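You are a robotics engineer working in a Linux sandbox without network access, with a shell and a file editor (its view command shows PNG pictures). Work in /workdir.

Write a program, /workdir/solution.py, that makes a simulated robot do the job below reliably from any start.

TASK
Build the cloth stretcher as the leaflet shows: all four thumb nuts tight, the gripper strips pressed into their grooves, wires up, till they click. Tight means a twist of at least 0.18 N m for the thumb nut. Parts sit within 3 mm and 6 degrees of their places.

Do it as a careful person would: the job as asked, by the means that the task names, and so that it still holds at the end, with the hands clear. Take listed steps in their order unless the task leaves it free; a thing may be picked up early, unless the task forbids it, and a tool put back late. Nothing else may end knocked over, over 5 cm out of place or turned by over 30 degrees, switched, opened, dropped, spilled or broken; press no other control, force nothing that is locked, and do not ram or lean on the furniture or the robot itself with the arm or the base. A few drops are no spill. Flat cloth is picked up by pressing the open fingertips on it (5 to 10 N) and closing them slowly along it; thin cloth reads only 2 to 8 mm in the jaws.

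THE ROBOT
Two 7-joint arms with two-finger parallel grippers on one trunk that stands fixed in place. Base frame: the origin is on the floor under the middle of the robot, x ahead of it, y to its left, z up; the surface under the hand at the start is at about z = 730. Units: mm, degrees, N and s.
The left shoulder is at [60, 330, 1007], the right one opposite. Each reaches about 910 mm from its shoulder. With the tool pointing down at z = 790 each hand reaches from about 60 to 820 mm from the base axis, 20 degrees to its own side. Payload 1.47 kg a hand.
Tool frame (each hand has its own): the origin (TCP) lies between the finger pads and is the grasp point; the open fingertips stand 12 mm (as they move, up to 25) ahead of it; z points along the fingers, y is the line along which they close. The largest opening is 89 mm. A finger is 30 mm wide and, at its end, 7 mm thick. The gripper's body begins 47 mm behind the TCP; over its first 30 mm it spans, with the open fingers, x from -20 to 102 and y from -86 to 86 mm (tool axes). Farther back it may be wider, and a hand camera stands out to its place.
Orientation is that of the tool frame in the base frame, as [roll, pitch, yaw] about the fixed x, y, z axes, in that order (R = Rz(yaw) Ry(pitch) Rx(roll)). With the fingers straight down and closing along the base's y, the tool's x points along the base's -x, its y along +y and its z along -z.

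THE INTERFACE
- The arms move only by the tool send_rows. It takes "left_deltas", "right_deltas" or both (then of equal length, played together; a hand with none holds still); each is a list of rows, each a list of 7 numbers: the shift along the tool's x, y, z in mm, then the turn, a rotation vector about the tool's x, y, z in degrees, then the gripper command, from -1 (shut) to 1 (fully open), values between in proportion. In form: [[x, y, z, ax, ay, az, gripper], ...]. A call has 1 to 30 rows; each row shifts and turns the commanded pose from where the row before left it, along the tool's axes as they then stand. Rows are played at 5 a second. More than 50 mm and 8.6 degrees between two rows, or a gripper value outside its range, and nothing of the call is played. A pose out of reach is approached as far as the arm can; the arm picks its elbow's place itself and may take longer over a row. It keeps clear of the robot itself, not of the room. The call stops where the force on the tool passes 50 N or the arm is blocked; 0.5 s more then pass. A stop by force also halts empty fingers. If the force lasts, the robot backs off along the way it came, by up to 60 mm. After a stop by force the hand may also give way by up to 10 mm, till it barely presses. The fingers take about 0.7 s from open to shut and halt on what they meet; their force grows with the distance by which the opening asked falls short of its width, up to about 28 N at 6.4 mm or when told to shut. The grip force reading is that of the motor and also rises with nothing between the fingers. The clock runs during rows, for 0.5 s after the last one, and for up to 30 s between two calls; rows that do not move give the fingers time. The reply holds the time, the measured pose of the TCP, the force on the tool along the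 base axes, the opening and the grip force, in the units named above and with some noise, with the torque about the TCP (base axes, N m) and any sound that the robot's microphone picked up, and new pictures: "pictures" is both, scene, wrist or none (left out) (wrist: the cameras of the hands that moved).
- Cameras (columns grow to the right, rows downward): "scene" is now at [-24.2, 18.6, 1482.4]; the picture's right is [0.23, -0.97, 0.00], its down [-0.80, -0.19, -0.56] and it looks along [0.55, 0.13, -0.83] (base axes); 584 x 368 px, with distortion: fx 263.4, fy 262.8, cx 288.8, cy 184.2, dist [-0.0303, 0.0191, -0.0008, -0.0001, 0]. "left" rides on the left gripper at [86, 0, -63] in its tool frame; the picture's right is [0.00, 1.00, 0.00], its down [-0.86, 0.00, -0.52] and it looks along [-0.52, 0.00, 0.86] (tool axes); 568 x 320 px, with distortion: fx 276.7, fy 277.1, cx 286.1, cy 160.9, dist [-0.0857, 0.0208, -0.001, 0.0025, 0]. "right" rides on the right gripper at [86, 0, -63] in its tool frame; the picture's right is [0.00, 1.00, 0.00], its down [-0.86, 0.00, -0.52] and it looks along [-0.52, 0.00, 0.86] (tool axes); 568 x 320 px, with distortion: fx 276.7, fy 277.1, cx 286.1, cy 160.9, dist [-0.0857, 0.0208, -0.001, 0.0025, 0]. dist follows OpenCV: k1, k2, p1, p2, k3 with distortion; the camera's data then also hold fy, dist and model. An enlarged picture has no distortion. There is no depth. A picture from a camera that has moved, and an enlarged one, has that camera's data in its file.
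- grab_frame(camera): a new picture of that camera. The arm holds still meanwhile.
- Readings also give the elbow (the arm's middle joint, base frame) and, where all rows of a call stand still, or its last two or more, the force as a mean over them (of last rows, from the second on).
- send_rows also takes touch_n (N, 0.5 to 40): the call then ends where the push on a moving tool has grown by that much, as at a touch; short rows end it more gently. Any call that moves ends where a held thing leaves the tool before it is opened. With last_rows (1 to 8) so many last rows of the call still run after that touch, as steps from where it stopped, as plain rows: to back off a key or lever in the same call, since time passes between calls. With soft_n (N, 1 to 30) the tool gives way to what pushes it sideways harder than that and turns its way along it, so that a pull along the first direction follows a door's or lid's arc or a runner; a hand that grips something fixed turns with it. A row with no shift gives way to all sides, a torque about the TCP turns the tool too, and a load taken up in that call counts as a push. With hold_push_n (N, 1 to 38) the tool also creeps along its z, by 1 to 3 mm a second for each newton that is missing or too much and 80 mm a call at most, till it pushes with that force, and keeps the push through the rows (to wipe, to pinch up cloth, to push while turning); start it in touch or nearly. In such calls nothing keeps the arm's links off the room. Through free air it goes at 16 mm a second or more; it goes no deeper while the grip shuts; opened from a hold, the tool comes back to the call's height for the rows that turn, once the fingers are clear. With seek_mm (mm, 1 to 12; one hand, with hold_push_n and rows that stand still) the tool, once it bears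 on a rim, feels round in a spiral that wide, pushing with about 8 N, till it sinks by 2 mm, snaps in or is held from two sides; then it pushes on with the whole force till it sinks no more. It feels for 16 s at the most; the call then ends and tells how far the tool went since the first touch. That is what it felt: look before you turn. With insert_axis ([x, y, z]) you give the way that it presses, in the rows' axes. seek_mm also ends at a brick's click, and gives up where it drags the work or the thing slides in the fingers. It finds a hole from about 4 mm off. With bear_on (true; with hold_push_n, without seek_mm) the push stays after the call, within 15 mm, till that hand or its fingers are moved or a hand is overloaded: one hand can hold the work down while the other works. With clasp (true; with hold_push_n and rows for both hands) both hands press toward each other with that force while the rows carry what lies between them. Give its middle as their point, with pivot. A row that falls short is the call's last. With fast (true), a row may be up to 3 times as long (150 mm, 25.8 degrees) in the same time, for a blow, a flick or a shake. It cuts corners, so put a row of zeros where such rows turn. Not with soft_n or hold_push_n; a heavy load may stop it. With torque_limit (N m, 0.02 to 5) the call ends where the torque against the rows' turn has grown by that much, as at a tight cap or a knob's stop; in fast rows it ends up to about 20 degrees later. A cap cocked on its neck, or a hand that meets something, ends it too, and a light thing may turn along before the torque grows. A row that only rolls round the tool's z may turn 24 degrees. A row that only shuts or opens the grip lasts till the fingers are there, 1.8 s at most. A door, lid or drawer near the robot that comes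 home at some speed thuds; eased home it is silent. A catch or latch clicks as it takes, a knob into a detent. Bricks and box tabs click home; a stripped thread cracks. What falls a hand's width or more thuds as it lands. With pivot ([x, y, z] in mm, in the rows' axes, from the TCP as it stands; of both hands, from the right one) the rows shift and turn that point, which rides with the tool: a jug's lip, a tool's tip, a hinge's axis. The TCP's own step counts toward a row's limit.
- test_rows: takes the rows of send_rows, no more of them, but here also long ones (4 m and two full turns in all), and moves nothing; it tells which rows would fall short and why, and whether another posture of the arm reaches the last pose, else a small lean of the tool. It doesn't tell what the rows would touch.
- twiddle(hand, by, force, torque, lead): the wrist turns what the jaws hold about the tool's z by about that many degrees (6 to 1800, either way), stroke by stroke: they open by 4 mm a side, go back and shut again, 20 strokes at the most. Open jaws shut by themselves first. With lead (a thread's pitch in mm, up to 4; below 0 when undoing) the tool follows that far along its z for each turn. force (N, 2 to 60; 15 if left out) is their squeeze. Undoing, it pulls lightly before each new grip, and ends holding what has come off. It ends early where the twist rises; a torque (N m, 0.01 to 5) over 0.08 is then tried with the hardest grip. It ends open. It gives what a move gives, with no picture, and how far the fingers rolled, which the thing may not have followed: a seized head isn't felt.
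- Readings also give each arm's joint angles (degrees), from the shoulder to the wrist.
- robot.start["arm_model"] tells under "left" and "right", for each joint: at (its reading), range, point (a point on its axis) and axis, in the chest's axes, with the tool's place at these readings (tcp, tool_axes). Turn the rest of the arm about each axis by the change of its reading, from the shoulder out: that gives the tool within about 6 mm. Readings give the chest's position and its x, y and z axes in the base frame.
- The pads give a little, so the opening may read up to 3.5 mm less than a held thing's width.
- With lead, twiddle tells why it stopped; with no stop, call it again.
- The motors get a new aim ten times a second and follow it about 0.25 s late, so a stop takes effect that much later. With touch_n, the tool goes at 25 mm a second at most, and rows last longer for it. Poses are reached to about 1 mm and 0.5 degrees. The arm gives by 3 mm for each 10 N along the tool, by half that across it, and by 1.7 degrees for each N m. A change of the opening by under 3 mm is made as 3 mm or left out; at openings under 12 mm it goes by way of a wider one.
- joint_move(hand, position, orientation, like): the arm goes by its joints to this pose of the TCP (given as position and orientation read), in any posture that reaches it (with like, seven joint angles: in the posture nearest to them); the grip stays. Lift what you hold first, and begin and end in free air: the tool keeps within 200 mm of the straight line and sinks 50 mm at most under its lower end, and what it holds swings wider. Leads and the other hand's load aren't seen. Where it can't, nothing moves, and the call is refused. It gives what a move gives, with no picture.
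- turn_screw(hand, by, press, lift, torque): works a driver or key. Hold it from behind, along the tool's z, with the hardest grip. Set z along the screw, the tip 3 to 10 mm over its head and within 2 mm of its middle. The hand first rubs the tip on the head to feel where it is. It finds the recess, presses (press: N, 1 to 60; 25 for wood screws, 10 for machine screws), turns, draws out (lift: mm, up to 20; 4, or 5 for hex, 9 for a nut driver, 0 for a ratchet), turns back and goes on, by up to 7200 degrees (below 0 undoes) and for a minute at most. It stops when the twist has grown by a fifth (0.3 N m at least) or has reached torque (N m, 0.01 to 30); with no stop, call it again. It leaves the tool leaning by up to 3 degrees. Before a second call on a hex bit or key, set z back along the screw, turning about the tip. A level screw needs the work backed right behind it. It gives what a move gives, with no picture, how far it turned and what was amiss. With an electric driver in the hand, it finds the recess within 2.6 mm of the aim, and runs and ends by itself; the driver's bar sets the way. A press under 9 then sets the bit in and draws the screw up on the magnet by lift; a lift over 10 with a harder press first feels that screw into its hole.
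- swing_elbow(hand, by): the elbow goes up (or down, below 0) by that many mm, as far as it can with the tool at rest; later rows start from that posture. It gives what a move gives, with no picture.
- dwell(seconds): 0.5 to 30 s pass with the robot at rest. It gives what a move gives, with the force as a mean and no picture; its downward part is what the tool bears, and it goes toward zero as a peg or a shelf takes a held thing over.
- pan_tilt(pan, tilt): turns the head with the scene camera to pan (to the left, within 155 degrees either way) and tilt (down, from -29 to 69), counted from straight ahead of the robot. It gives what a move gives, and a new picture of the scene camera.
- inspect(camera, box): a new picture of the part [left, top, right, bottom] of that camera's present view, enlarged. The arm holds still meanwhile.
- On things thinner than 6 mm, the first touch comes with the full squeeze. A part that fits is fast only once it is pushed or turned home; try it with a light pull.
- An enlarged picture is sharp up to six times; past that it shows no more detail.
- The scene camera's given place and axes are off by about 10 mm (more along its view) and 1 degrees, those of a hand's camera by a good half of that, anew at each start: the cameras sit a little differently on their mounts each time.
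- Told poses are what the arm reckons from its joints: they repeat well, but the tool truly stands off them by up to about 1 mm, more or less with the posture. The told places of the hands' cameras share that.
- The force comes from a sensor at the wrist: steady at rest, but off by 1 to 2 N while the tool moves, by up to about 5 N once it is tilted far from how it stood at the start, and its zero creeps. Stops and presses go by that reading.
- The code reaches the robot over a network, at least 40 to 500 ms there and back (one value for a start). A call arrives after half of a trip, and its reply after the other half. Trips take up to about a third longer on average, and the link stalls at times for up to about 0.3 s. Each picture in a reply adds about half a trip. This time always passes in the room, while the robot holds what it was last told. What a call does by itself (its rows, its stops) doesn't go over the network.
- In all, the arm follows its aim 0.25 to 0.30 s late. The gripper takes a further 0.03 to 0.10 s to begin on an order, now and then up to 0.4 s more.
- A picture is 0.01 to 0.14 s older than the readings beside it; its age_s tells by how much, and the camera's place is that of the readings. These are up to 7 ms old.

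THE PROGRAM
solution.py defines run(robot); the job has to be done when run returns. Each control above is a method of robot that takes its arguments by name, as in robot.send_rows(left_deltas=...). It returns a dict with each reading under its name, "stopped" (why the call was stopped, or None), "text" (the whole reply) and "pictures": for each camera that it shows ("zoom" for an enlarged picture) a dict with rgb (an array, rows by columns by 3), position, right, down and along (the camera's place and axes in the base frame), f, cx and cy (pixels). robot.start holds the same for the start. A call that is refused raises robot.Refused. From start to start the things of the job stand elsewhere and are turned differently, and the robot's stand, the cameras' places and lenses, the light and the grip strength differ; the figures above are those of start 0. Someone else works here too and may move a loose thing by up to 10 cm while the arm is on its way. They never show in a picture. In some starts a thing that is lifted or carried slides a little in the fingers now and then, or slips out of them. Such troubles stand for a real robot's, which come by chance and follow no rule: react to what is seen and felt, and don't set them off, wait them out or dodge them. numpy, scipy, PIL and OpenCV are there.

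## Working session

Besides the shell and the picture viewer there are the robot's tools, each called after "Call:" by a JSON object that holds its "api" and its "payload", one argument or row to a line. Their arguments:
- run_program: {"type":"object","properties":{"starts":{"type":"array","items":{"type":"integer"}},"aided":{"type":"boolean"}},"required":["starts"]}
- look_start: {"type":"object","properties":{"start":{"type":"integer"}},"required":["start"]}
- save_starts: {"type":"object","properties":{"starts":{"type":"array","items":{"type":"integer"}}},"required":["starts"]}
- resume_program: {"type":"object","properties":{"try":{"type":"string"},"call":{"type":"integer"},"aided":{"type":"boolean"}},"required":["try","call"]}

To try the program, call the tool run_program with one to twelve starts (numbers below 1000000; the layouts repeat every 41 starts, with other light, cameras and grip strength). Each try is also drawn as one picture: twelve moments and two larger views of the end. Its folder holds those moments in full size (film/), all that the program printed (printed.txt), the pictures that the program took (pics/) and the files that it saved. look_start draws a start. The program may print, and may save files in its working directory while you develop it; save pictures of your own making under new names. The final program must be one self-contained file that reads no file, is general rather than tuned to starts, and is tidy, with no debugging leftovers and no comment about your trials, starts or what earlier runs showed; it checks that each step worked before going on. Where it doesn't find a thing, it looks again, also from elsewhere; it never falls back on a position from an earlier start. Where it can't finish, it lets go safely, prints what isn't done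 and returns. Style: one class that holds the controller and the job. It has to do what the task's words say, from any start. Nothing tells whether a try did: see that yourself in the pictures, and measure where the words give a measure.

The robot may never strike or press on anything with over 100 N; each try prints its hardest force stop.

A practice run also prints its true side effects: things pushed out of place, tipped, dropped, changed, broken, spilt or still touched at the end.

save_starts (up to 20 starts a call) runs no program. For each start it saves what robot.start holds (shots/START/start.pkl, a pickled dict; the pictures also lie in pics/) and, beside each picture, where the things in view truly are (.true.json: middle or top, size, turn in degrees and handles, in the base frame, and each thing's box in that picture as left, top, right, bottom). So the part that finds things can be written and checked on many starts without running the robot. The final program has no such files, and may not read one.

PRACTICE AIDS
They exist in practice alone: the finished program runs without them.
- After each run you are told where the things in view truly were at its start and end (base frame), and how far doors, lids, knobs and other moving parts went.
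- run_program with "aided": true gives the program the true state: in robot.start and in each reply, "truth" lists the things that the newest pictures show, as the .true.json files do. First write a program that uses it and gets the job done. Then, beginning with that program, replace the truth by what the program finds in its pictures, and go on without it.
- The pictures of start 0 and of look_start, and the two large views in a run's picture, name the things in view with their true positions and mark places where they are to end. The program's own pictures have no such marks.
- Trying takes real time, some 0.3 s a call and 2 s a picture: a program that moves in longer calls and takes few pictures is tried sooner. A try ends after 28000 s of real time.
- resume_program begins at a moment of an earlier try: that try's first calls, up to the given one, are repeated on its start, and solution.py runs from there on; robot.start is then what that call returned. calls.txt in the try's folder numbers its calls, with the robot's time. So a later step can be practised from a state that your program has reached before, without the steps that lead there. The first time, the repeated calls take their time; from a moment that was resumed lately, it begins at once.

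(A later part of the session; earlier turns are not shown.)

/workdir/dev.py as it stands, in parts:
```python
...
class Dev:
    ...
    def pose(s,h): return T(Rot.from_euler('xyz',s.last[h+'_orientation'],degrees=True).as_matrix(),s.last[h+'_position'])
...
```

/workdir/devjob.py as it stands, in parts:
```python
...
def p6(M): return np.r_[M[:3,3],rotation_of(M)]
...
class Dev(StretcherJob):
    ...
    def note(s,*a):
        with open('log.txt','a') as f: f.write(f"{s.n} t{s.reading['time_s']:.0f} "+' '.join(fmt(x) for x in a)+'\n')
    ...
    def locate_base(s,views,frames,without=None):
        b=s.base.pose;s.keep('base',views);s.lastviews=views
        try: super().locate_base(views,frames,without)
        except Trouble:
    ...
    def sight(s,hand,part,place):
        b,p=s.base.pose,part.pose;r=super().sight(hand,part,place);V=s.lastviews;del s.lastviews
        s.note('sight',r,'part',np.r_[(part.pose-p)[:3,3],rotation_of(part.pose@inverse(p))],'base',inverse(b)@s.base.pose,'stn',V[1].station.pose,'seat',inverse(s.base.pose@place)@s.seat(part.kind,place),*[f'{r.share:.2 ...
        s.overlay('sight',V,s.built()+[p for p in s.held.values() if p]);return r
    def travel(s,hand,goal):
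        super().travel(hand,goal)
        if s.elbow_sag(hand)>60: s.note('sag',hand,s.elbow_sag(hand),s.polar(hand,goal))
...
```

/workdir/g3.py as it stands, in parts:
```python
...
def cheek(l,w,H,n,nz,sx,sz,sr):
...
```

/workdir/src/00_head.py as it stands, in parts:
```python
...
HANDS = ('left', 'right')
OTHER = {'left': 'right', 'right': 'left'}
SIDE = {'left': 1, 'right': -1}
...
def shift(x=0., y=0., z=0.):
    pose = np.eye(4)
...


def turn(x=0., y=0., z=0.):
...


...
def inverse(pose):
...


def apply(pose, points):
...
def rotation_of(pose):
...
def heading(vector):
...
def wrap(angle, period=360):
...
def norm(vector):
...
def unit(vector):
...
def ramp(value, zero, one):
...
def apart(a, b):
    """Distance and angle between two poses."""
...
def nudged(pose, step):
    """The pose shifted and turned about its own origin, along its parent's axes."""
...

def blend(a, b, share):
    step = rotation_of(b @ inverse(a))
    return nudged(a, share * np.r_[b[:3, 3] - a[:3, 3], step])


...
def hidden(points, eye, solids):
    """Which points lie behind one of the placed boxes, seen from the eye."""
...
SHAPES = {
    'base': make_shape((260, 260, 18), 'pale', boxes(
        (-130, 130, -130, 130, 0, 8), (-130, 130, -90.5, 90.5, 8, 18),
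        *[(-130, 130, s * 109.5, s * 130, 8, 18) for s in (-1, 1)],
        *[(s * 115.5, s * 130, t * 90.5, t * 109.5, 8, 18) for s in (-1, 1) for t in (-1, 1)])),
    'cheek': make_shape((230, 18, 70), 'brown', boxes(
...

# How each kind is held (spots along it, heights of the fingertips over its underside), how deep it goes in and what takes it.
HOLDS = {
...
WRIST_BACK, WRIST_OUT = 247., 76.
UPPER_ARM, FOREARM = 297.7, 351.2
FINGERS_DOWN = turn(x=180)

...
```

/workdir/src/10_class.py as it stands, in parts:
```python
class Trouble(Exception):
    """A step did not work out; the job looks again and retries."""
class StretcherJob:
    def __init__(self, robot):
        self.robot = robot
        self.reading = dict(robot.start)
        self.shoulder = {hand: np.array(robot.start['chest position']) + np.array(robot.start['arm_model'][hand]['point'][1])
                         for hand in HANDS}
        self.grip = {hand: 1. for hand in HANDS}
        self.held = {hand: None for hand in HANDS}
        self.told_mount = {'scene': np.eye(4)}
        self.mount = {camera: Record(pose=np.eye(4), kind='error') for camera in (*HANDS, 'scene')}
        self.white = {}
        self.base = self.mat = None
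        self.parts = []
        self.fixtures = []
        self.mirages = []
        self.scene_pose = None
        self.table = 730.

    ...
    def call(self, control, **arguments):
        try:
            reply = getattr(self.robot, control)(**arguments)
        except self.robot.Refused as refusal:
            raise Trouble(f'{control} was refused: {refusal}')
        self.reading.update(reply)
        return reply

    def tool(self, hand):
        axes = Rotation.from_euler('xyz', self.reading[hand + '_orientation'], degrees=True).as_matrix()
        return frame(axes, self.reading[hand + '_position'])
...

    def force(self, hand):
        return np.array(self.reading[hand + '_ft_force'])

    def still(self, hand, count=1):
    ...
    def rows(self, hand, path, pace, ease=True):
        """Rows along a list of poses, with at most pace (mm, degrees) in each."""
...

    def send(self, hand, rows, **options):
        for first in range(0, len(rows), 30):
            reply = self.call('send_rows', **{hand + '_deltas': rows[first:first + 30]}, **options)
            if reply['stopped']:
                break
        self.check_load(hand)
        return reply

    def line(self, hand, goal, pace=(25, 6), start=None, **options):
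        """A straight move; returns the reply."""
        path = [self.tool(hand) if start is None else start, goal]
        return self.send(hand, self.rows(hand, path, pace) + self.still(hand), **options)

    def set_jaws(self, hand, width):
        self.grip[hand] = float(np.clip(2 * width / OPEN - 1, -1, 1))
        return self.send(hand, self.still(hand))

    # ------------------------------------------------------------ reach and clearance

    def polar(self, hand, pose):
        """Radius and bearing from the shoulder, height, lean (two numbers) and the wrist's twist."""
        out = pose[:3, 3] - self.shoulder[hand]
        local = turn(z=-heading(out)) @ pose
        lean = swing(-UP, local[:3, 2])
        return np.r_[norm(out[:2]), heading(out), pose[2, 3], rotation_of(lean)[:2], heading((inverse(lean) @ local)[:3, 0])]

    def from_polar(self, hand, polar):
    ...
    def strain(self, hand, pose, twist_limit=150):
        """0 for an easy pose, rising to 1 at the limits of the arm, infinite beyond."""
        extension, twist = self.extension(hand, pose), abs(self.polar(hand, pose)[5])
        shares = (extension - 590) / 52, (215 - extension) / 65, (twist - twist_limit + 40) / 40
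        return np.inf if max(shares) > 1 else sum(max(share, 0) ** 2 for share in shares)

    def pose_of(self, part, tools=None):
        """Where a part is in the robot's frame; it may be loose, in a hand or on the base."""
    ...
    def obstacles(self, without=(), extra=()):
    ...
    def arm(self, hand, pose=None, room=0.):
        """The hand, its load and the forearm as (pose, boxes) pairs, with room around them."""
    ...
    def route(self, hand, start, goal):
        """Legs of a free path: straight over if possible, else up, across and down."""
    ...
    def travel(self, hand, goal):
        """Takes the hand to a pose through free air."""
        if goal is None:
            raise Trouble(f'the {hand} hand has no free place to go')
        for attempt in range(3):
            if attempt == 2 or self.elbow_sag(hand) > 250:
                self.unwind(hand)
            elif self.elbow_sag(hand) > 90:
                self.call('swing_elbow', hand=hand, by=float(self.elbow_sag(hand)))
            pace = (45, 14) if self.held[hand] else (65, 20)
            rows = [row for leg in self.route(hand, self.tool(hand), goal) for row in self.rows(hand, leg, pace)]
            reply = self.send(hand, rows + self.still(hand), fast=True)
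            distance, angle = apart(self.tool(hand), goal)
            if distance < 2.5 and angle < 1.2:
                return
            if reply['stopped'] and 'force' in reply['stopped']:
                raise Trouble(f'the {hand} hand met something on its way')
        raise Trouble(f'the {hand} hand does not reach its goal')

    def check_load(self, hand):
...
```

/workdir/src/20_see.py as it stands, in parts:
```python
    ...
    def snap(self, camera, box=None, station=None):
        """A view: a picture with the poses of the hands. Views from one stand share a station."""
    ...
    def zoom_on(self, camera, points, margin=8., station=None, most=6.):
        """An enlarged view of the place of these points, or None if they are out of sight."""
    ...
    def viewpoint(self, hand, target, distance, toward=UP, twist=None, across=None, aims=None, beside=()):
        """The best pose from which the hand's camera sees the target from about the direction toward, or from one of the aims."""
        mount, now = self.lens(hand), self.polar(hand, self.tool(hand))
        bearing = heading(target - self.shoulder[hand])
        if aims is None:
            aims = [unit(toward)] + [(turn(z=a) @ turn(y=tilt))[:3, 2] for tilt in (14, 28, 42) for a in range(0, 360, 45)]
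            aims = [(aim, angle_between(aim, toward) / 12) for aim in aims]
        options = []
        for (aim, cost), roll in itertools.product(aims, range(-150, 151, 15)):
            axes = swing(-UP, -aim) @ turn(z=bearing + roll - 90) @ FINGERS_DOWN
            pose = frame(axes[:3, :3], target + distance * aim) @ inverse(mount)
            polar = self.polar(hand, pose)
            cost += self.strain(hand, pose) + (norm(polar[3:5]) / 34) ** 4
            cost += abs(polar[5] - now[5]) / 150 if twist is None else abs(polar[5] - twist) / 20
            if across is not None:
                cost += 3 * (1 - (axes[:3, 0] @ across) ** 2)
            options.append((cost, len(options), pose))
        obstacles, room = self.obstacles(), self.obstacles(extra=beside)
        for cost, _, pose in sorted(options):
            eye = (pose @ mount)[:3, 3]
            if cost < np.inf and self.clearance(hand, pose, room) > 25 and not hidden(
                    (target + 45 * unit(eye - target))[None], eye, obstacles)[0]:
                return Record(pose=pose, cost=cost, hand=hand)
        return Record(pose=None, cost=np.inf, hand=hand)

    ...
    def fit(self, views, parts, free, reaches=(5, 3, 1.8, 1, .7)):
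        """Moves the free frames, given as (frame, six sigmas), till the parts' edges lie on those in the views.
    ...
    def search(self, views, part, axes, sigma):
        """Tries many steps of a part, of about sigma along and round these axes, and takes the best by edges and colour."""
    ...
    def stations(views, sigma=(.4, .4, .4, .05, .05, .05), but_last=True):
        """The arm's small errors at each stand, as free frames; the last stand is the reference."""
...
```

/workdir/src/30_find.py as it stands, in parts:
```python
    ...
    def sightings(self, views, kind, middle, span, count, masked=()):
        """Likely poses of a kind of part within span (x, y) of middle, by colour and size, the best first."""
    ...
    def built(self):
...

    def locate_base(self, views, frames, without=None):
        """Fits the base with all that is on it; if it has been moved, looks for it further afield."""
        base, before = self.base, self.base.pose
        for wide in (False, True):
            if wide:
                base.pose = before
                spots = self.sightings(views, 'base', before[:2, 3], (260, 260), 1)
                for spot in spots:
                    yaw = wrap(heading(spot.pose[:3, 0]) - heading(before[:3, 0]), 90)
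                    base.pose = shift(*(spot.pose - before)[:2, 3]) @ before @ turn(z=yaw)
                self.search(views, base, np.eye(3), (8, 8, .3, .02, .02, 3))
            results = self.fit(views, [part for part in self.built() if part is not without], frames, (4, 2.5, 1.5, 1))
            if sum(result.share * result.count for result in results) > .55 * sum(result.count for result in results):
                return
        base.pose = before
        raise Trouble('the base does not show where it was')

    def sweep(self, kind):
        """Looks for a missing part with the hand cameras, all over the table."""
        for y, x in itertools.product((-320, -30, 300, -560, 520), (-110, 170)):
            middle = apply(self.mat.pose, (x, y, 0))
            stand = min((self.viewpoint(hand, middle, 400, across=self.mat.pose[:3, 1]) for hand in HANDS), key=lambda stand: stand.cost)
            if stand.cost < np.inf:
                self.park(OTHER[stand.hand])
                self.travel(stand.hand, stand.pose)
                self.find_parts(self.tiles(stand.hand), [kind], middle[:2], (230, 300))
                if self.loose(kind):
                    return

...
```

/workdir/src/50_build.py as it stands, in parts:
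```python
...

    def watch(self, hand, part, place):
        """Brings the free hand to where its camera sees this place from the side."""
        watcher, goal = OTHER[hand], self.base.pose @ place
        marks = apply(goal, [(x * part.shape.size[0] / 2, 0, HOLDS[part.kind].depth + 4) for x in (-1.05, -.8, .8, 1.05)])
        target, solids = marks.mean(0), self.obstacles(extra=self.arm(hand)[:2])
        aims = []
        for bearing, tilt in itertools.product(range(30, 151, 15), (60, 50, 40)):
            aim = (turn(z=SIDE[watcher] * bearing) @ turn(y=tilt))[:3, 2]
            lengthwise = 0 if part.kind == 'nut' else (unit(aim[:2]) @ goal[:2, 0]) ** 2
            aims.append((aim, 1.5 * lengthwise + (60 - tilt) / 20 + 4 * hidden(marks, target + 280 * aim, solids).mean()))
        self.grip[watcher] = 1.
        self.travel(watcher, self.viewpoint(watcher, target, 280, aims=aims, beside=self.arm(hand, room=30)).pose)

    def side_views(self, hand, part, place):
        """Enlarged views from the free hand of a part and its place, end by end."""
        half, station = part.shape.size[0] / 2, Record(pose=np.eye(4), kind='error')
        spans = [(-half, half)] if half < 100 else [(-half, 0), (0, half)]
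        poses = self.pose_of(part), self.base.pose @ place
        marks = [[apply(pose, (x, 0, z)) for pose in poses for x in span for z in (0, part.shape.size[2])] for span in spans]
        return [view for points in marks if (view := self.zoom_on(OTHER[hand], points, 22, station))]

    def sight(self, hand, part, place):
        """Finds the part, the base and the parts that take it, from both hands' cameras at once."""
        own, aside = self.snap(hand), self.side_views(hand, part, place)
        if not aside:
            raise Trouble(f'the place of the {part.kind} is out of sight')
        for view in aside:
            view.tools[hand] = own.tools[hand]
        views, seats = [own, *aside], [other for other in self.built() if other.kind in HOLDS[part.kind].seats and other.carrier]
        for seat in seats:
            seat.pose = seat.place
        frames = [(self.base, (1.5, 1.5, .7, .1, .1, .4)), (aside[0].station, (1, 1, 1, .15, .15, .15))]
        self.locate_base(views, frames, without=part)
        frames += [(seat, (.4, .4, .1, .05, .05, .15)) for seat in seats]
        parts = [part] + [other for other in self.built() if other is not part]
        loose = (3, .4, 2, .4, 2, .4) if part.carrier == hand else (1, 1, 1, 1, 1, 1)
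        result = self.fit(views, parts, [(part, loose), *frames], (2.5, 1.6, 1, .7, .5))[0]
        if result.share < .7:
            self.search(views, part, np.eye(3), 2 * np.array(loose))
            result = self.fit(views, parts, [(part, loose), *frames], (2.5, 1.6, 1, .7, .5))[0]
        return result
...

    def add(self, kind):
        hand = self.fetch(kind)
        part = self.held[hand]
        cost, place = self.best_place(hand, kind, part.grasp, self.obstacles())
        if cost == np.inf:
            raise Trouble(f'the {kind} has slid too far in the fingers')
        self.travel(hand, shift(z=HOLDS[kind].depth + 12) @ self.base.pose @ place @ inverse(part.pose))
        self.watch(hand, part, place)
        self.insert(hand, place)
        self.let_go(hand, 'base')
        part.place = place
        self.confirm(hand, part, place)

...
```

View /tmp/m.png

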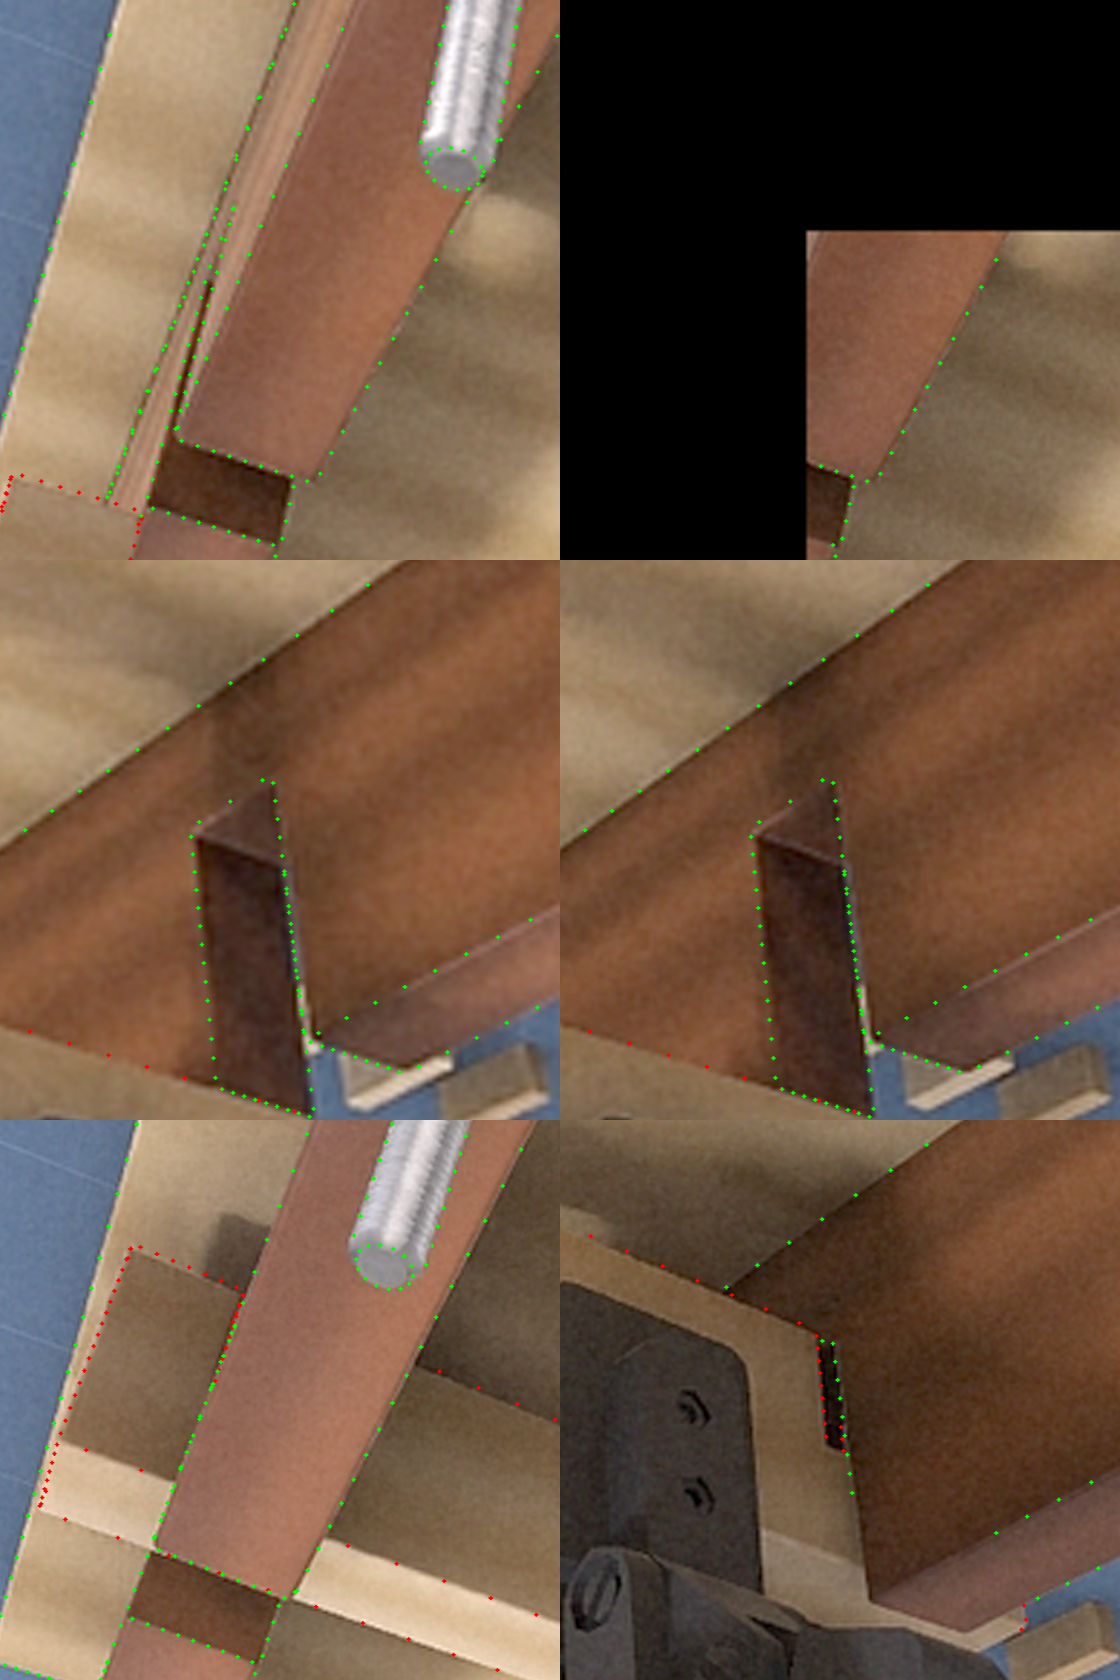

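```bash
cd /workdir && python - <<'E'
import re
def sub(f,a,b,n=1):
    s=open(f).read();assert a in s,(f,a);open(f,'w').write(s.replace(a,b,n))
f='src/00_head.py'
sub(f,'''def blend(a, b, share):
    step = rotation_of(b @ inverse(a))
    return nudged(a, share * np.r_[b[:3, 3] - a[:3, 3], step])
''','''def blend(a, b, share):
    return nudged(a, share * np.r_[b[:3, 3] - a[:3, 3], rotation_of(b @ inverse(a))])
''')
sub(f,s0:=open(f).read()[open(f).read().index('# How each kind is held'):open(f).read().index('WIRY = ')],'''# How each kind is held (spots along it, heights of the fingertips over its underside), how deep it goes in,
# at which height over its place it meets the rim that sets its ends, from where on it goes level, and what takes it.
HOLDS = {
    'cheek': Record(spots=(-26, 26, -55, 55), heights=(35,), depth=10, rim=10, level=4.5, seats=('base',)),
    'brace': Record(spots=(-55, 55), heights=(10, 15), depth=60, rim=18, level=12.5, seats=('cheek',)),
    'cross rail': Record(spots=(0, -25, 25, -55, 55), heights=(3, 6, 9), depth=30, rim=30, level=21, seats=('cheek',)),
    'side rail': Record(spots=(0, -25, 25, -55, 55), heights=(3, 6, 9), depth=21, rim=21, level=4.5, seats=('cheek',)),
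    'nut': Record(spots=(0,), heights=(2.5, 4.5, 7, 10), depth=12, rim=12, level=12, seats=('cheek',)),
    'strip': Record(spots=(0, -20, 20, -40, 40), heights=(6.5, 3, 8), depth=5, rim=5, level=4.5, seats=('cross rail', 'side rail')),
}

''')
sub(f,'''FINGERS_DOWN =''','''GIVE = np.array([.15, .15, .3, 1.7, 1.7, 1.7])
FINGERS_DOWN =''')
f='src/10_class.py'
sub(f,'''        self.held = {hand: None for hand in HANDS}
''','''        self.held = {hand: None for hand in HANDS}
        self.aim = {hand: self.tool(hand) for hand in HANDS}
        self.unloaded = {hand: self.wrench(hand) for hand in HANDS}
''')
sub(f,'''        self.reading.update(reply)
        return reply
''','''        self.reading.update(reply)
        if 'hand' in arguments:
            self.aim[arguments['hand']] = self.tool(arguments['hand'])
        return reply
''')
sub(f,'''    def force(self, hand):
        return np.array(self.reading[hand + '_ft_force'])
''','''    def wrench(self, hand):
        return np.r_[self.reading[hand + '_ft_force'], self.reading[hand + '_torque']]

    def load(self, hand):
        """Force and torque on the tool beyond those it last had in free air."""
        return self.wrench(hand) - self.unloaded[hand]
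''')
s=open(f).read()
a=s.index('    def send(self');b=s.index('    def set_jaws')
s=s[:a]+'''    def send(self, hand, rows, **options):
        for first in range(0, len(rows), 30):
            reply = self.call('send_rows', **{hand + '_deltas': rows[first:first + 30]}, **options)
            self.follow(hand, rows[first:first + 30], reply['stopped'], options.get('fast'))
            if reply['stopped']:
                break
        self.check_load(hand)
        return reply

    def follow(self, hand, rows, stopped, in_air):
        """Keeps track of the commanded pose, which the arm meets only roughly and leaves under a load."""
        if in_air and not stopped:
            self.unloaded[hand] = self.wrench(hand)
        felt, poses = nudged(self.tool(hand), -GIVE * self.load(hand)), [self.aim[hand]]
        for row in rows:
            start, end = poses[-1], poses[-1] @ shift(*row[:3]) @ turn(*row[3:6])
            poses += [blend(start, end, share) for share in ((.25, .5, .75, 1) if stopped else (1,))]
        told = min(poses, key=lambda pose: norm((pose - felt)[:3, 3])) if stopped else poses[-1]
        shares = ramp(np.array(apart(told, felt)), np.array([.7, .35]), np.array([1.5, .75]))
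        self.aim[hand] = blend(told, felt, np.repeat(.3 + .7 * shares, 3))

    def line(self, hand, goal, pace=(25, 6), **options):
        """A straight move; returns the reply."""
        return self.send(hand, self.rows(hand, [self.aim[hand], goal], pace) + self.still(hand), **options)

'''+s[b:]
s=s.replace("self.route(hand, self.tool(hand), goal)","self.route(hand, self.aim[hand], goal)")
s=s.replace('''        shares = (extension - 590) / 52, (215 - extension) / 65, (twist - twist_limit + 40) / 40
''','''        ahead = pose[0, 3] - WRIST_BACK * pose[0, 2]
        shares = (extension - 590) / 52, (215 - extension) / 65, (twist - twist_limit + 40) / 40, (230 - ahead) / 90
''')
open(f,'w').write(s)
f='src/20_see.py'
sub(f,"cost += self.strain(hand, pose) + (norm(polar[3:5]) / 34) ** 4","cost += self.strain(hand, pose) + (norm(polar[3:5]) / 34) ** 4 + 5 * ramp(norm(polar[3:5]), 42, 50)")
f='src/30_find.py'
s=open(f).read()
a=s.index('    def locate_base(self');b=s.index('    def sweep')
s=s[:a]+'''    def locate_base(self, views, frames, without=None):
        """Fits the base with all that is on it; if it has been moved, looks for it further afield."""
        base, before, options = self.base, self.base.pose, []
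        for sigma in (0, 4, 8):
            base.pose = before
            for spot in self.sightings(views, 'base', before[:2, 3], (260, 260), 1) if sigma == 8 else ():
                yaw = wrap(heading(spot.pose[:3, 0]) - heading(before[:3, 0]), 90)
                base.pose = shift(*(spot.pose - before)[:2, 3]) @ before @ turn(z=yaw)
            if sigma:
                self.search(views, base, np.eye(3), (sigma, sigma, .3, .02, .02, sigma / 3))
            results = self.fit(views, [part for part in self.built() if part is not without], frames, (4, 2.5, 1.5, 1))
            overall = sum(result.share * result.count for result in results) / max(1, sum(result.count for result in results))
            options.append((max(overall, results[0].share - .1), sigma, base.pose))
            if options[-1][0] > .7:
                return
        share, _, base.pose = max(options)
        if share < .5:
            base.pose = before
            raise Trouble('the base does not show where it was')

'''+s[b:]
open(f,'w').write(s)
f='src/50_build.py'
s=open(f).read()
a=s.index('    def watch(self');b=s.index('    def add(self')
s=s[:a]+'''    def watch(self, hand, part, place):
        """Brings the free hand to where its camera sees this place from the side."""
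        watcher, goal = OTHER[hand], self.base.pose @ place
        marks = apply(goal, [(x * part.shape.size[0] / 2, 0, HOLDS[part.kind].depth + 4) for x in (-1.05, -.8, .8, 1.05)])
        target, solids = marks.mean(0), self.obstacles(extra=self.arm(hand)[:2])
        aims = []
        for bearing, tilt in itertools.product(range(45, 136, 15), (55, 45, 35)):
            aim = (turn(z=SIDE[watcher] * bearing) @ turn(y=tilt))[:3, 2]
            lengthwise = 0 if part.kind == 'nut' else (unit(aim[:2]) @ goal[:2, 0]) ** 2
            aims.append((aim, .7 * lengthwise + (55 - tilt) / 20 + 4 * hidden(marks, target + 280 * aim, solids).mean()))
        self.grip[watcher] = 1.
        self.travel(watcher, self.viewpoint(watcher, target, 280, aims=aims, beside=self.arm(hand, room=30)).pose)

    def side_views(self, camera, part, place):
        """Enlarged views of a part and its place, end by end."""
        half, station = part.shape.size[0] / 2, Record(pose=np.eye(4), kind='error')
        spans = [(-half, half)] if half < 100 or camera == 'scene' else [(-half, 0), (0, half)]
        poses = self.pose_of(part), self.base.pose @ place
        marks = [[apply(pose, (x, 0, z)) for pose in poses for x in span for z in (0, part.shape.size[2])] for span in spans]
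        return [view for points in marks if (view := self.zoom_on(camera, points, 22, station))]

    def find_tilt(self, views, cheek):
        """Sets a cheek to the tilt in its slot that fits the views best."""
        options = []
        for tilt in (0, 2, -2, 4, -4):
            cheek.pose = cheek.place @ turn(x=tilt)
            share = self.fit(views, [cheek], [(cheek, (.4, .4, .3, 1, .05, .15))], (1.6, 1, .7))[0].share
            options.append((share - .01 * abs(tilt), tilt, cheek.pose))
            if share > .85:
                break
        cheek.pose = max(options)[2]

    def sight(self, hand, part, place):
        """Finds the part, the base and the parts that take it, from all three cameras at once."""
        views = [self.snap(hand), *self.side_views(OTHER[hand], part, place), *self.side_views('scene', part, place)]
        for view in views[1:]:
            view.tools[hand] = views[0].tools[hand]
        seats = [other for other in self.built() if other.kind in HOLDS[part.kind].seats and other.carrier]
        frames = [(self.base, (1.5, 1.5, .7, .1, .1, .4)), *self.stations(views[::-1], (1, 1, 1, .15, .15, .15))]
        self.locate_base(views, frames, without=part)
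        for seat in seats:
            if seat.kind == 'cheek':
                self.find_tilt(views, seat)
        frames += [(seat, (.4, .4, .1, .5 if seat.kind == 'cheek' else .05, .05, .15)) for seat in seats]
        parts = [part] + [other for other in self.built() if other is not part]
        loose = (3, .4, 2, .4, 2, .4) if part.carrier == hand else (1, 1, 1, 1, 1, 1)
        result = self.fit(views, parts, [(part, loose), *frames], (2.5, 1.6, 1, .7, .5))[0]
        if result.share < .75:
            self.search(views, part, np.eye(3), 2 * np.array(loose))
            result = self.fit(views, parts, [(part, loose), *frames], (2.5, 1.6, 1, .7, .5))[0]
        return result

    def ends(self, part, place):
        """Where the two ends of a part's underside are, from their places and in the frame of the place."""
        ends = np.array([(s * min(100, part.shape.size[0] / 2), 0, 0) for s in (-1, 1)])
        return apply(inverse(self.base.pose @ place) @ self.pose_of(part), ends) - ends

    def rims(self, kind, place):
        """How far the two rims that take a part's ends truly lie from their places, in the frame of the place."""
        seats = [part for part in self.built() if part.kind in HOLDS[kind].seats and part.carrier]
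        offsets = np.zeros((2, 3))
        for k, s in enumerate((-1, 1) if seats else ()):
            rim = s * min(100, SHAPES[kind].size[0] / 2), 0, HOLDS[kind].rim
            seat = min(seats, key=lambda seat: abs(apply(inverse(seat.place) @ place, rim)[1]))
            offsets[k] = apply(inverse(place) @ seat.pose @ inverse(seat.place) @ place, rim) - rim
        return offsets

    def way_in(self, part, place, scatter):
        """Tool poses that take the held part into its place: the end far from the fingers first, each end aimed at its own rim."""
        hold, half = HOLDS[part.kind], min(100, part.shape.size[0] / 2)
        first = int(part.grasp.tool[0, 3] < 0)
        drops = np.radians(1.6) * half * np.array([-1, 1]) * (2 * first - 1)
        rims, heights = self.rims(part.kind, place)[:, :2] + scatter, self.ends(part, place)[:, 2]
        top = min(hold.depth + 6, (heights + drops * ramp(heights.mean(), hold.level - 3, hold.level)).max())
        marks = top, hold.rim + .5, hold.rim - .8, hold.rim - 5, hold.rim - 8, hold.level, hold.level - 3, -2.5
        settled = np.clip(rims[:, 0].mean(), -.5, .5)
        path = []
        for z in sorted((z for z in marks if -2.5 <= z <= top), reverse=True):
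            along = np.interp(z - hold.rim, (-8, -5, -.8, .5), (settled, rims[1 - first, 0], rims[1 - first, 0], rims[first, 0]))
            slopes = np.degrees(np.array([drops[1] * ramp(z, hold.level - 3, hold.level), (rims[1, 1] - rims[0, 1]) / 2]) / half)
            path.append(self.base.pose @ place @ shift(along, rims[:, 1].mean(), z) @ turn(0, *slopes) @ inverse(part.pose))
        return path

    def insert(self, hand, place):
        """Lowers the held part into its place. Where it meets a rim, it lifts a little, looks and tries anew."""
        part, chance = self.held[hand], np.random.default_rng(0)
        for attempt in range(25):
            if self.sight(hand, part, place).share < .5:
                raise Trouble(f'the {part.kind} does not show well in the fingers')
            height = self.ends(part, place)[:, 2].max()
            if height < 1.5:
                return
            path = self.way_in(part, place, min(.07 * attempt, .4) * chance.standard_normal((2, 2)).clip(-2, 2))
            self.line(hand, path[0], (4, 2))
            self.send(hand, self.rows(hand, [self.aim[hand], *path[1:]], (1.6, 1)) + self.still(hand),
                      touch_n=6 if height < HOLDS[part.kind].level else 3.5)
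            self.note('insert', attempt, self.ends(part, place)[:, 2].mean(), self.ends(part, place), self.rims(part.kind, place)[:, :2], self.load(hand))
            if self.ends(part, place)[:, 2].mean() > 1.8:
                self.line(hand, shift(z=2.5) @ self.aim[hand], (3, 2))
        raise Trouble(f'the {part.kind} does not go into its place')

'''+s[b:]
open(f,'w').write(s)
f='devjob.py'
s=open(f).read()
s=s.replace("'stn',V[1].station.pose,'seat',inverse(s.base.pose@place)@s.seat(part.kind,place),","'ends',s.ends(part,place),'tilt',*[rotation_of(c.pose@inverse(c.place))[0] for c in s.built() if c.kind=='cheek'],'sh',")
s=s.replace("'base',inverse(b)@s.base.pose,","'base',p6(inverse(b)@s.base.pose)[[0,1,5]],")
s=s.replace('''    def travel(s,hand,goal):''','''    def follow(s,hand,rows,stopped,in_air):
        t=s.aim[hand]
        for r in rows: t=t@shift(*r[:3])@turn(*r[3:6])
        if not stopped:
            with open('res.txt','a') as f: f.write(' '.join('%.2f'%x for x in np.r_[s.n,bool(in_air),(s.tool(hand)-t)[:3,3],rotation_of(s.tool(hand)@inverse(t)),s.load(hand)])+'\\n')
        super().follow(hand,rows,stopped,in_air)
    def travel(s,hand,goal):''')
open(f,'w').write(s)
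E
python build.py && python -c "import core"
```

```text
(no output)
```

Call:
{"api": "run_program", "payload": {
  "starts": [0,1,7,8,4,12]
}}

```text
start 0: the program ran to its end; ended at 483 s after 423 calls; force stops 0; side effects: none; picture: runs/016_start0/film.png
truly, at the start (base frame, mm): side cheek middle [552.0, -38.0, 788.0], turned 0.0 degrees; side cheek middle [552.0, -92.0, 788.0], turned 0.0 degrees; brace middle [552.0, 311.0, 756.0], turned 0.0 degrees; cross rail middle [672.0, 468.0, 747.0], turned -90.0 degrees; cross rail middle [597.0, 468.0, 747.0], turned -90.0 degrees; side rail middle [522.0, 468.0, 747.0], turned -90.0 degrees; side rail middle [408.0, 487.0, 747.0], turned 84.0 degrees; thumb nut middle [667.0, -357.0, 737.0], turned 74.0 degrees; thumb nut middle [451.0, -151.0, 745.0], turned 92.0 degrees; thumb nut middle [762.0, -256.0, 737.0], turned -173.0 degrees; thumb nut middle [704.0, -299.0, 745.0], turned -172.0 degrees; gripper strip middle [640.0, -148.0, 746.0], turned 0.0 degrees; gripper strip middle [640.0, -198.0, 746.0], turned 0.0 degrees; gripper strip middle [401.0, -320.0, 745.0], turned -113.0 degrees; gripper strip middle [408.0, -152.0, 746.0], turned -93.0 degrees; stretcher base middle [562.0, 140.0, 747.0], turned -90.0 degrees
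truly, at the end (base frame, mm): side cheek middle [563.0, 240.0, 796.0], turned 0.0 degrees; side cheek middle [563.0, 40.0, 796.0], turned 0.0 degrees; brace middle [563.0, 140.0, 775.0], turned 90.0 degrees; cross rail middle [463.0, 140.0, 825.0], turned 90.0 degrees; cross rail middle [663.0, 140.0, 825.0], turned -90.0 degrees; side rail middle [564.0, 240.0, 825.0], turned 180.0 degrees; side rail middle [564.0, 40.0, 825.0], turned 0.0 degrees; thumb nut middle [667.0, -357.0, 737.0], turned 74.0 degrees; thumb nut middle [451.0, -151.0, 745.0], turned 92.0 degrees; gripper strip middle [640.0, -198.0, 746.0], turned 0.0 degrees; gripper strip middle [401.0, -320.0, 745.0], turned -114.0 degrees; gripper strip middle [408.0, -152.0, 746.0], turned -93.0 degrees; stretcher base middle [562.0, 140.0, 747.0], turned -90.0 degrees; parts board middle [552.0, 140.0, 740.0], turned -90.0 degrees; stretcher leaflet middle [891.0, 85.0, 863.0], turned -83.0 degrees

start 1: the program ran to its end; ended at 261 s after 184 calls; force stops 0; side effects: gf rail1 is still touched; picture: runs/016_start1/film.png
truly, at the start (base frame, mm): side cheek middle [452.0, -238.0, 788.0], turned 0.0 degrees; side cheek middle [452.0, -292.0, 788.0], turned 0.0 degrees; brace middle [431.0, 111.0, 756.0], turned -4.0 degrees; cross rail middle [620.0, 286.0, 747.0], turned -117.0 degrees; cross rail middle [497.0, 268.0, 747.0], turned -90.0 degrees; side rail middle [422.0, 268.0, 747.0], turned -90.0 degrees; side rail middle [347.0, 268.0, 747.0], turned -90.0 degrees; thumb nut middle [279.0, -164.0, 745.0], turned 41.0 degrees; thumb nut middle [285.0, -413.0, 745.0], turned -169.0 degrees; thumb nut middle [285.0, -272.0, 745.0], turned 180.0 degrees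; thumb nut middle [260.0, -331.0, 737.0], turned 75.0 degrees; gripper strip middle [457.0, -353.0, 746.0], turned -2.0 degrees; gripper strip middle [521.0, -391.0, 746.0], turned 2.0 degrees; gripper strip middle [641.0, -540.0, 738.0], turned -139.0 degrees; gripper strip middle [353.0, -551.0, 743.0], turned -75.0 degrees; stretcher base middle [462.0, -60.0, 747.0], turned -90.0 degrees
truly, at the end (base frame, mm): side cheek middle [462.0, 40.0, 796.0], turned 0.0 degrees; side cheek middle [462.0, -160.0, 796.0], turned 0.0 degrees; brace middle [463.0, -60.0, 775.0], turned -90.0 degrees; cross rail middle [362.0, -58.0, 867.0], turned 90.0 degrees; cross rail middle [563.0, -60.0, 825.0], turned 90.0 degrees; side rail middle [422.0, 268.0, 747.0], turned -90.0 degrees; side rail middle [347.0, 268.0, 747.0], turned -90.0 degrees; thumb nut middle [279.0, -164.0, 745.0], turned 41.0 degrees; thumb nut middle [285.0, -413.0, 745.0], turned -169.0 degrees; thumb nut middle [285.0, -272.0, 745.0], turned 180.0 degrees; thumb nut middle [260.0, -331.0, 737.0], turned 75.0 degrees; gripper strip middle [457.0, -353.0, 746.0], turned -2.0 degrees; gripper strip middle [521.0, -391.0, 746.0], turned 2.0 degrees; gripper strip middle [641.0, -540.0, 738.0], turned -139.0 degrees; gripper strip middle [353.0, -551.0, 743.0], turned -75.0 degrees; stretcher base middle [462.0, -60.0, 747.0], turned -90.0 degrees
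FAIL the right hand has no free place to go

start 7: the program ran to its end; ended at 179 s after 135 calls; force stops 0; side effects: none; picture: runs/016_start7/film.png
truly, at the start (base frame, mm): side cheek middle [502.0, -88.0, 788.0], turned 0.0 degrees; side cheek middle [502.0, -142.0, 788.0], turned 0.0 degrees; brace middle [502.0, 261.0, 756.0], turned 0.0 degrees; cross rail middle [706.0, 474.0, 745.0], turned 159.0 degrees; cross rail middle [547.0, 418.0, 747.0], turned -90.0 degrees; side rail middle [472.0, 418.0, 747.0], turned -90.0 degrees; side rail middle [322.0, 362.0, 745.0], turned 90.0 degrees; thumb nut middle [319.0, -331.0, 741.0], turned 118.0 degrees; thumb nut middle [332.0, -30.0, 745.0], turned -131.0 degrees; thumb nut middle [318.0, -203.0, 740.0], turned 157.0 degrees; thumb nut middle [611.0, -367.0, 741.0], turned 165.0 degrees; gripper strip middle [590.0, -198.0, 746.0], turned 0.0 degrees; gripper strip middle [590.0, -248.0, 746.0], turned 0.0 degrees; gripper strip middle [383.0, -272.0, 746.0], turned -98.0 degrees; gripper strip middle [576.0, -421.0, 738.0], turned 8.0 degrees; stretcher base middle [512.0, 90.0, 747.0], turned -90.0 degrees
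truly, at the end (base frame, mm): side cheek middle [515.0, 189.0, 796.0], turned -1.0 degrees; side cheek middle [512.0, -11.0, 796.0], turned -1.0 degrees; brace middle [502.0, 261.0, 756.0], turned 0.0 degrees; cross rail middle [706.0, 474.0, 745.0], turned 159.0 degrees; cross rail middle [547.0, 418.0, 747.0], turned -90.0 degrees; side rail middle [472.0, 418.0, 747.0], turned -90.0 degrees; side rail middle [321.0, 362.0, 745.0], turned 90.0 degrees; thumb nut middle [319.0, -331.0, 741.0], turned 118.0 degrees; thumb nut middle [332.0, -30.0, 745.0], turned -131.0 degrees; thumb nut middle [318.0, -203.0, 740.0], turned 157.0 degrees; thumb nut middle [611.0, -367.0, 741.0], turned 165.0 degrees; gripper strip middle [590.0, -198.0, 746.0], turned 0.0 degrees; gripper strip middle [590.0, -248.0, 746.0], turned 0.0 degrees; gripper strip middle [383.0, -272.0, 746.0], turned -98.0 degrees; gripper strip middle [576.0, -421.0, 738.0], turned 8.0 degrees; stretcher base middle [514.0, 89.0, 747.0], turned -91.0 degrees
FAIL the right hand does not reach its goal

start 8: the program ran to its end; ended at 217 s after 143 calls; force stops 0; side effects: gf brace is still touched; picture: runs/016_start8/film.png
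truly, at the start (base frame, mm): side cheek middle [402.0, -188.0, 788.0], turned 0.0 degrees; side cheek middle [402.0, -242.0, 788.0], turned 0.0 degrees; brace middle [402.0, 161.0, 756.0], turned 0.0 degrees; cross rail middle [598.0, 287.0, 746.0], turned 6.0 degrees; cross rail middle [447.0, 318.0, 747.0], turned -90.0 degrees; side rail middle [372.0, 318.0, 747.0], turned -90.0 degrees; side rail middle [297.0, 318.0, 747.0], turned -90.0 degrees; thumb nut middle [503.0, -467.0, 741.0], turned -167.0 degrees; thumb nut middle [335.0, -376.0, 745.0], turned -118.0 degrees; thumb nut middle [706.0, -322.0, 737.0], turned 2.0 degrees; thumb nut middle [616.0, -306.0, 737.0], turned -135.0 degrees; gripper strip middle [490.0, -298.0, 746.0], turned 0.0 degrees; gripper strip middle [455.0, -345.0, 746.0], turned 168.0 degrees; gripper strip middle [210.0, -221.0, 738.0], turned 88.0 degrees; gripper strip middle [390.0, -482.0, 743.0], turned 157.0 degrees; stretcher base middle [412.0, -10.0, 747.0], turned -90.0 degrees
truly, at the end (base frame, mm): side cheek middle [411.0, 89.0, 796.0], turned 0.0 degrees; side cheek middle [411.0, -111.0, 796.0], turned 0.0 degrees; brace middle [412.0, -11.0, 845.0], turned -90.0 degrees; cross rail middle [598.0, 287.0, 746.0], turned 6.0 degrees; cross rail middle [447.0, 318.0, 747.0], turned -90.0 degrees; side rail middle [372.0, 318.0, 747.0], turned -90.0 degrees; side rail middle [297.0, 318.0, 747.0], turned -90.0 degrees; thumb nut middle [503.0, -467.0, 741.0], turned -167.0 degrees; thumb nut middle [335.0, -376.0, 745.0], turned -118.0 degrees; thumb nut middle [616.0, -306.0, 737.0], turned -135.0 degrees; gripper strip middle [490.0, -298.0, 746.0], turned 0.0 degrees; gripper strip middle [455.0, -345.0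, 746.0], turned 168.0 degrees; gripper strip middle [210.0, -221.0, 738.0], turned 88.0 degrees; gripper strip middle [390.0, -482.0, 743.0], turned 157.0 degrees; stretcher base middle [412.0, -11.0, 747.0], turned -90.0 degrees; parts board middle [402.0, -10.0, 740.0], turned -90.0 degrees
FAIL the left hand has no free place to go

start 4: the program ran to its end; ended at 367 s after 236 calls; force stops 0; side effects: none; picture: runs/016_start4/film.png
truly, at the start (base frame, mm): side cheek middle [552.0, -138.0, 788.0], turned 0.0 degrees; side cheek middle [552.0, -192.0, 788.0], turned 0.0 degrees; brace middle [552.0, 211.0, 756.0], turned 0.0 degrees; cross rail middle [672.0, 368.0, 747.0], turned -90.0 degrees; cross rail middle [597.0, 368.0, 747.0], turned -90.0 degrees; side rail middle [511.0, 377.0, 747.0], turned 86.0 degrees; side rail middle [447.0, 368.0, 747.0], turned -90.0 degrees; thumb nut middle [408.0, -171.0, 745.0], turned 106.0 degrees; thumb nut middle [586.0, -338.0, 745.0], turned -66.0 degrees; thumb nut middle [764.0, -250.0, 737.0], turned 111.0 degrees; thumb nut middle [403.0, -364.0, 745.0], turned 1.0 degrees; gripper strip middle [640.0, -248.0, 746.0], turned 0.0 degrees; gripper strip middle [640.0, -298.0, 746.0], turned 0.0 degrees; gripper strip middle [464.0, -248.0, 746.0], turned 0.0 degrees; gripper strip middle [809.0, -387.0, 738.0], turned 136.0 degrees; stretcher base middle [562.0, 40.0, 747.0], turned -90.0 degrees
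truly, at the end (base frame, mm): side cheek middle [563.0, -60.0, 796.0], turned 0.0 degrees; side cheek middle [562.0, 140.0, 796.0], turned 0.0 degrees; brace middle [562.0, 40.0, 775.0], turned 90.0 degrees; cross rail middle [672.0, 368.0, 747.0], turned -90.0 degrees; cross rail middle [463.0, 41.0, 825.0], turned 90.0 degrees; side rail middle [511.0, 377.0, 747.0], turned 86.0 degrees; side rail middle [447.0, 368.0, 747.0], turned -90.0 degrees; thumb nut middle [408.0, -171.0, 745.0], turned 106.0 degrees; thumb nut middle [586.0, -338.0, 745.0], turned -66.0 degrees; thumb nut middle [764.0, -250.0, 737.0], turned 111.0 degrees; gripper strip middle [640.0, -248.0, 746.0], turned 0.0 degrees; gripper strip middle [640.0, -298.0, 746.0], turned 0.0 degrees; gripper strip middle [464.0, -248.0, 746.0], turned 0.0 degrees; gripper strip middle [809.0, -387.0, 738.0], turned 136.0 degrees; stretcher base middle [562.0, 40.0, 747.0], turned -90.0 degrees; parts board middle [552.0, 40.0, 740.0], turned -90.0 degrees
FAIL no free way for the arm

start 12: the program ran to its end; ended at 458 s after 305 calls; force stops 0; side effects: gf brace is still touched; picture: runs/016_start12/film.png
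truly, at the start (base frame, mm): side cheek middle [552.0, -38.0, 788.0], turned 0.0 degrees; side cheek middle [552.0, -92.0, 788.0], turned 0.0 degrees; brace middle [552.0, 311.0, 756.0], turned 0.0 degrees; cross rail middle [672.0, 468.0, 747.0], turned -90.0 degrees; cross rail middle [597.0, 468.0, 747.0], turned -90.0 degrees; side rail middle [522.0, 468.0, 747.0], turned -90.0 degrees; side rail middle [447.0, 468.0, 747.0], turned -90.0 degrees; thumb nut middle [406.0, -86.0, 745.0], turned 34.0 degrees; thumb nut middle [862.0, -148.0, 737.0], turned -130.0 degrees; thumb nut middle [741.0, -242.0, 737.0], turned -82.0 degrees; thumb nut middle [768.0, -188.0, 737.0], turned 63.0 degrees; gripper strip middle [640.0, -148.0, 746.0], turned 0.0 degrees; gripper strip middle [640.0, -198.0, 746.0], turned 0.0 degrees; gripper strip middle [693.0, -352.0, 738.0], turned -15.0 degrees; gripper strip middle [479.0, -145.0, 746.0], turned 3.0 degrees; yellow t-shirt middle [566.0, -710.0, 732.0], its own corners (two of the hem, then the upper outer ends) [[383.0, -845.0, 732.0], [384.0, -576.0, 735.0], [653.0, -501.0, 733.0], [653.0, -919.0, 733.0]], the middle of its top edge [726.0, -710.0, 732.0], 100% lying open
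truly, at the end (base frame, mm): side cheek middle [562.0, 241.0, 796.0], turned 0.0 degrees; side cheek middle [563.0, 41.0, 796.0], turned 0.0 degrees; brace middle [563.0, 141.0, 777.0], turned 90.0 degrees; cross rail middle [672.0, 468.0, 747.0], turned -90.0 degrees; cross rail middle [597.0, 468.0, 747.0], turned -90.0 degrees; side rail middle [522.0, 468.0, 747.0], turned -90.0 degrees; side rail middle [447.0, 468.0, 747.0], turned -90.0 degrees; thumb nut middle [862.0, -148.0, 737.0], turned -130.0 degrees; thumb nut middle [741.0, -242.0, 737.0], turned -82.0 degrees; thumb nut middle [768.0, -188.0, 737.0], turned 63.0 degrees; gripper strip middle [640.0, -148.0, 746.0], turned 0.0 degrees; gripper strip middle [640.0, -198.0, 746.0], turned 0.0 degrees; gripper strip middle [693.0, -352.0, 738.0], turned -15.0 degrees; gripper strip middle [479.0, -145.0, 746.0], turned 3.0 degrees; stretcher base middle [562.0, 141.0, 747.0], turned -90.0 degrees; parts board middle [552.0, 140.0, 740.0], turned -90.0 degrees
FAIL the brace does not go into its place
```

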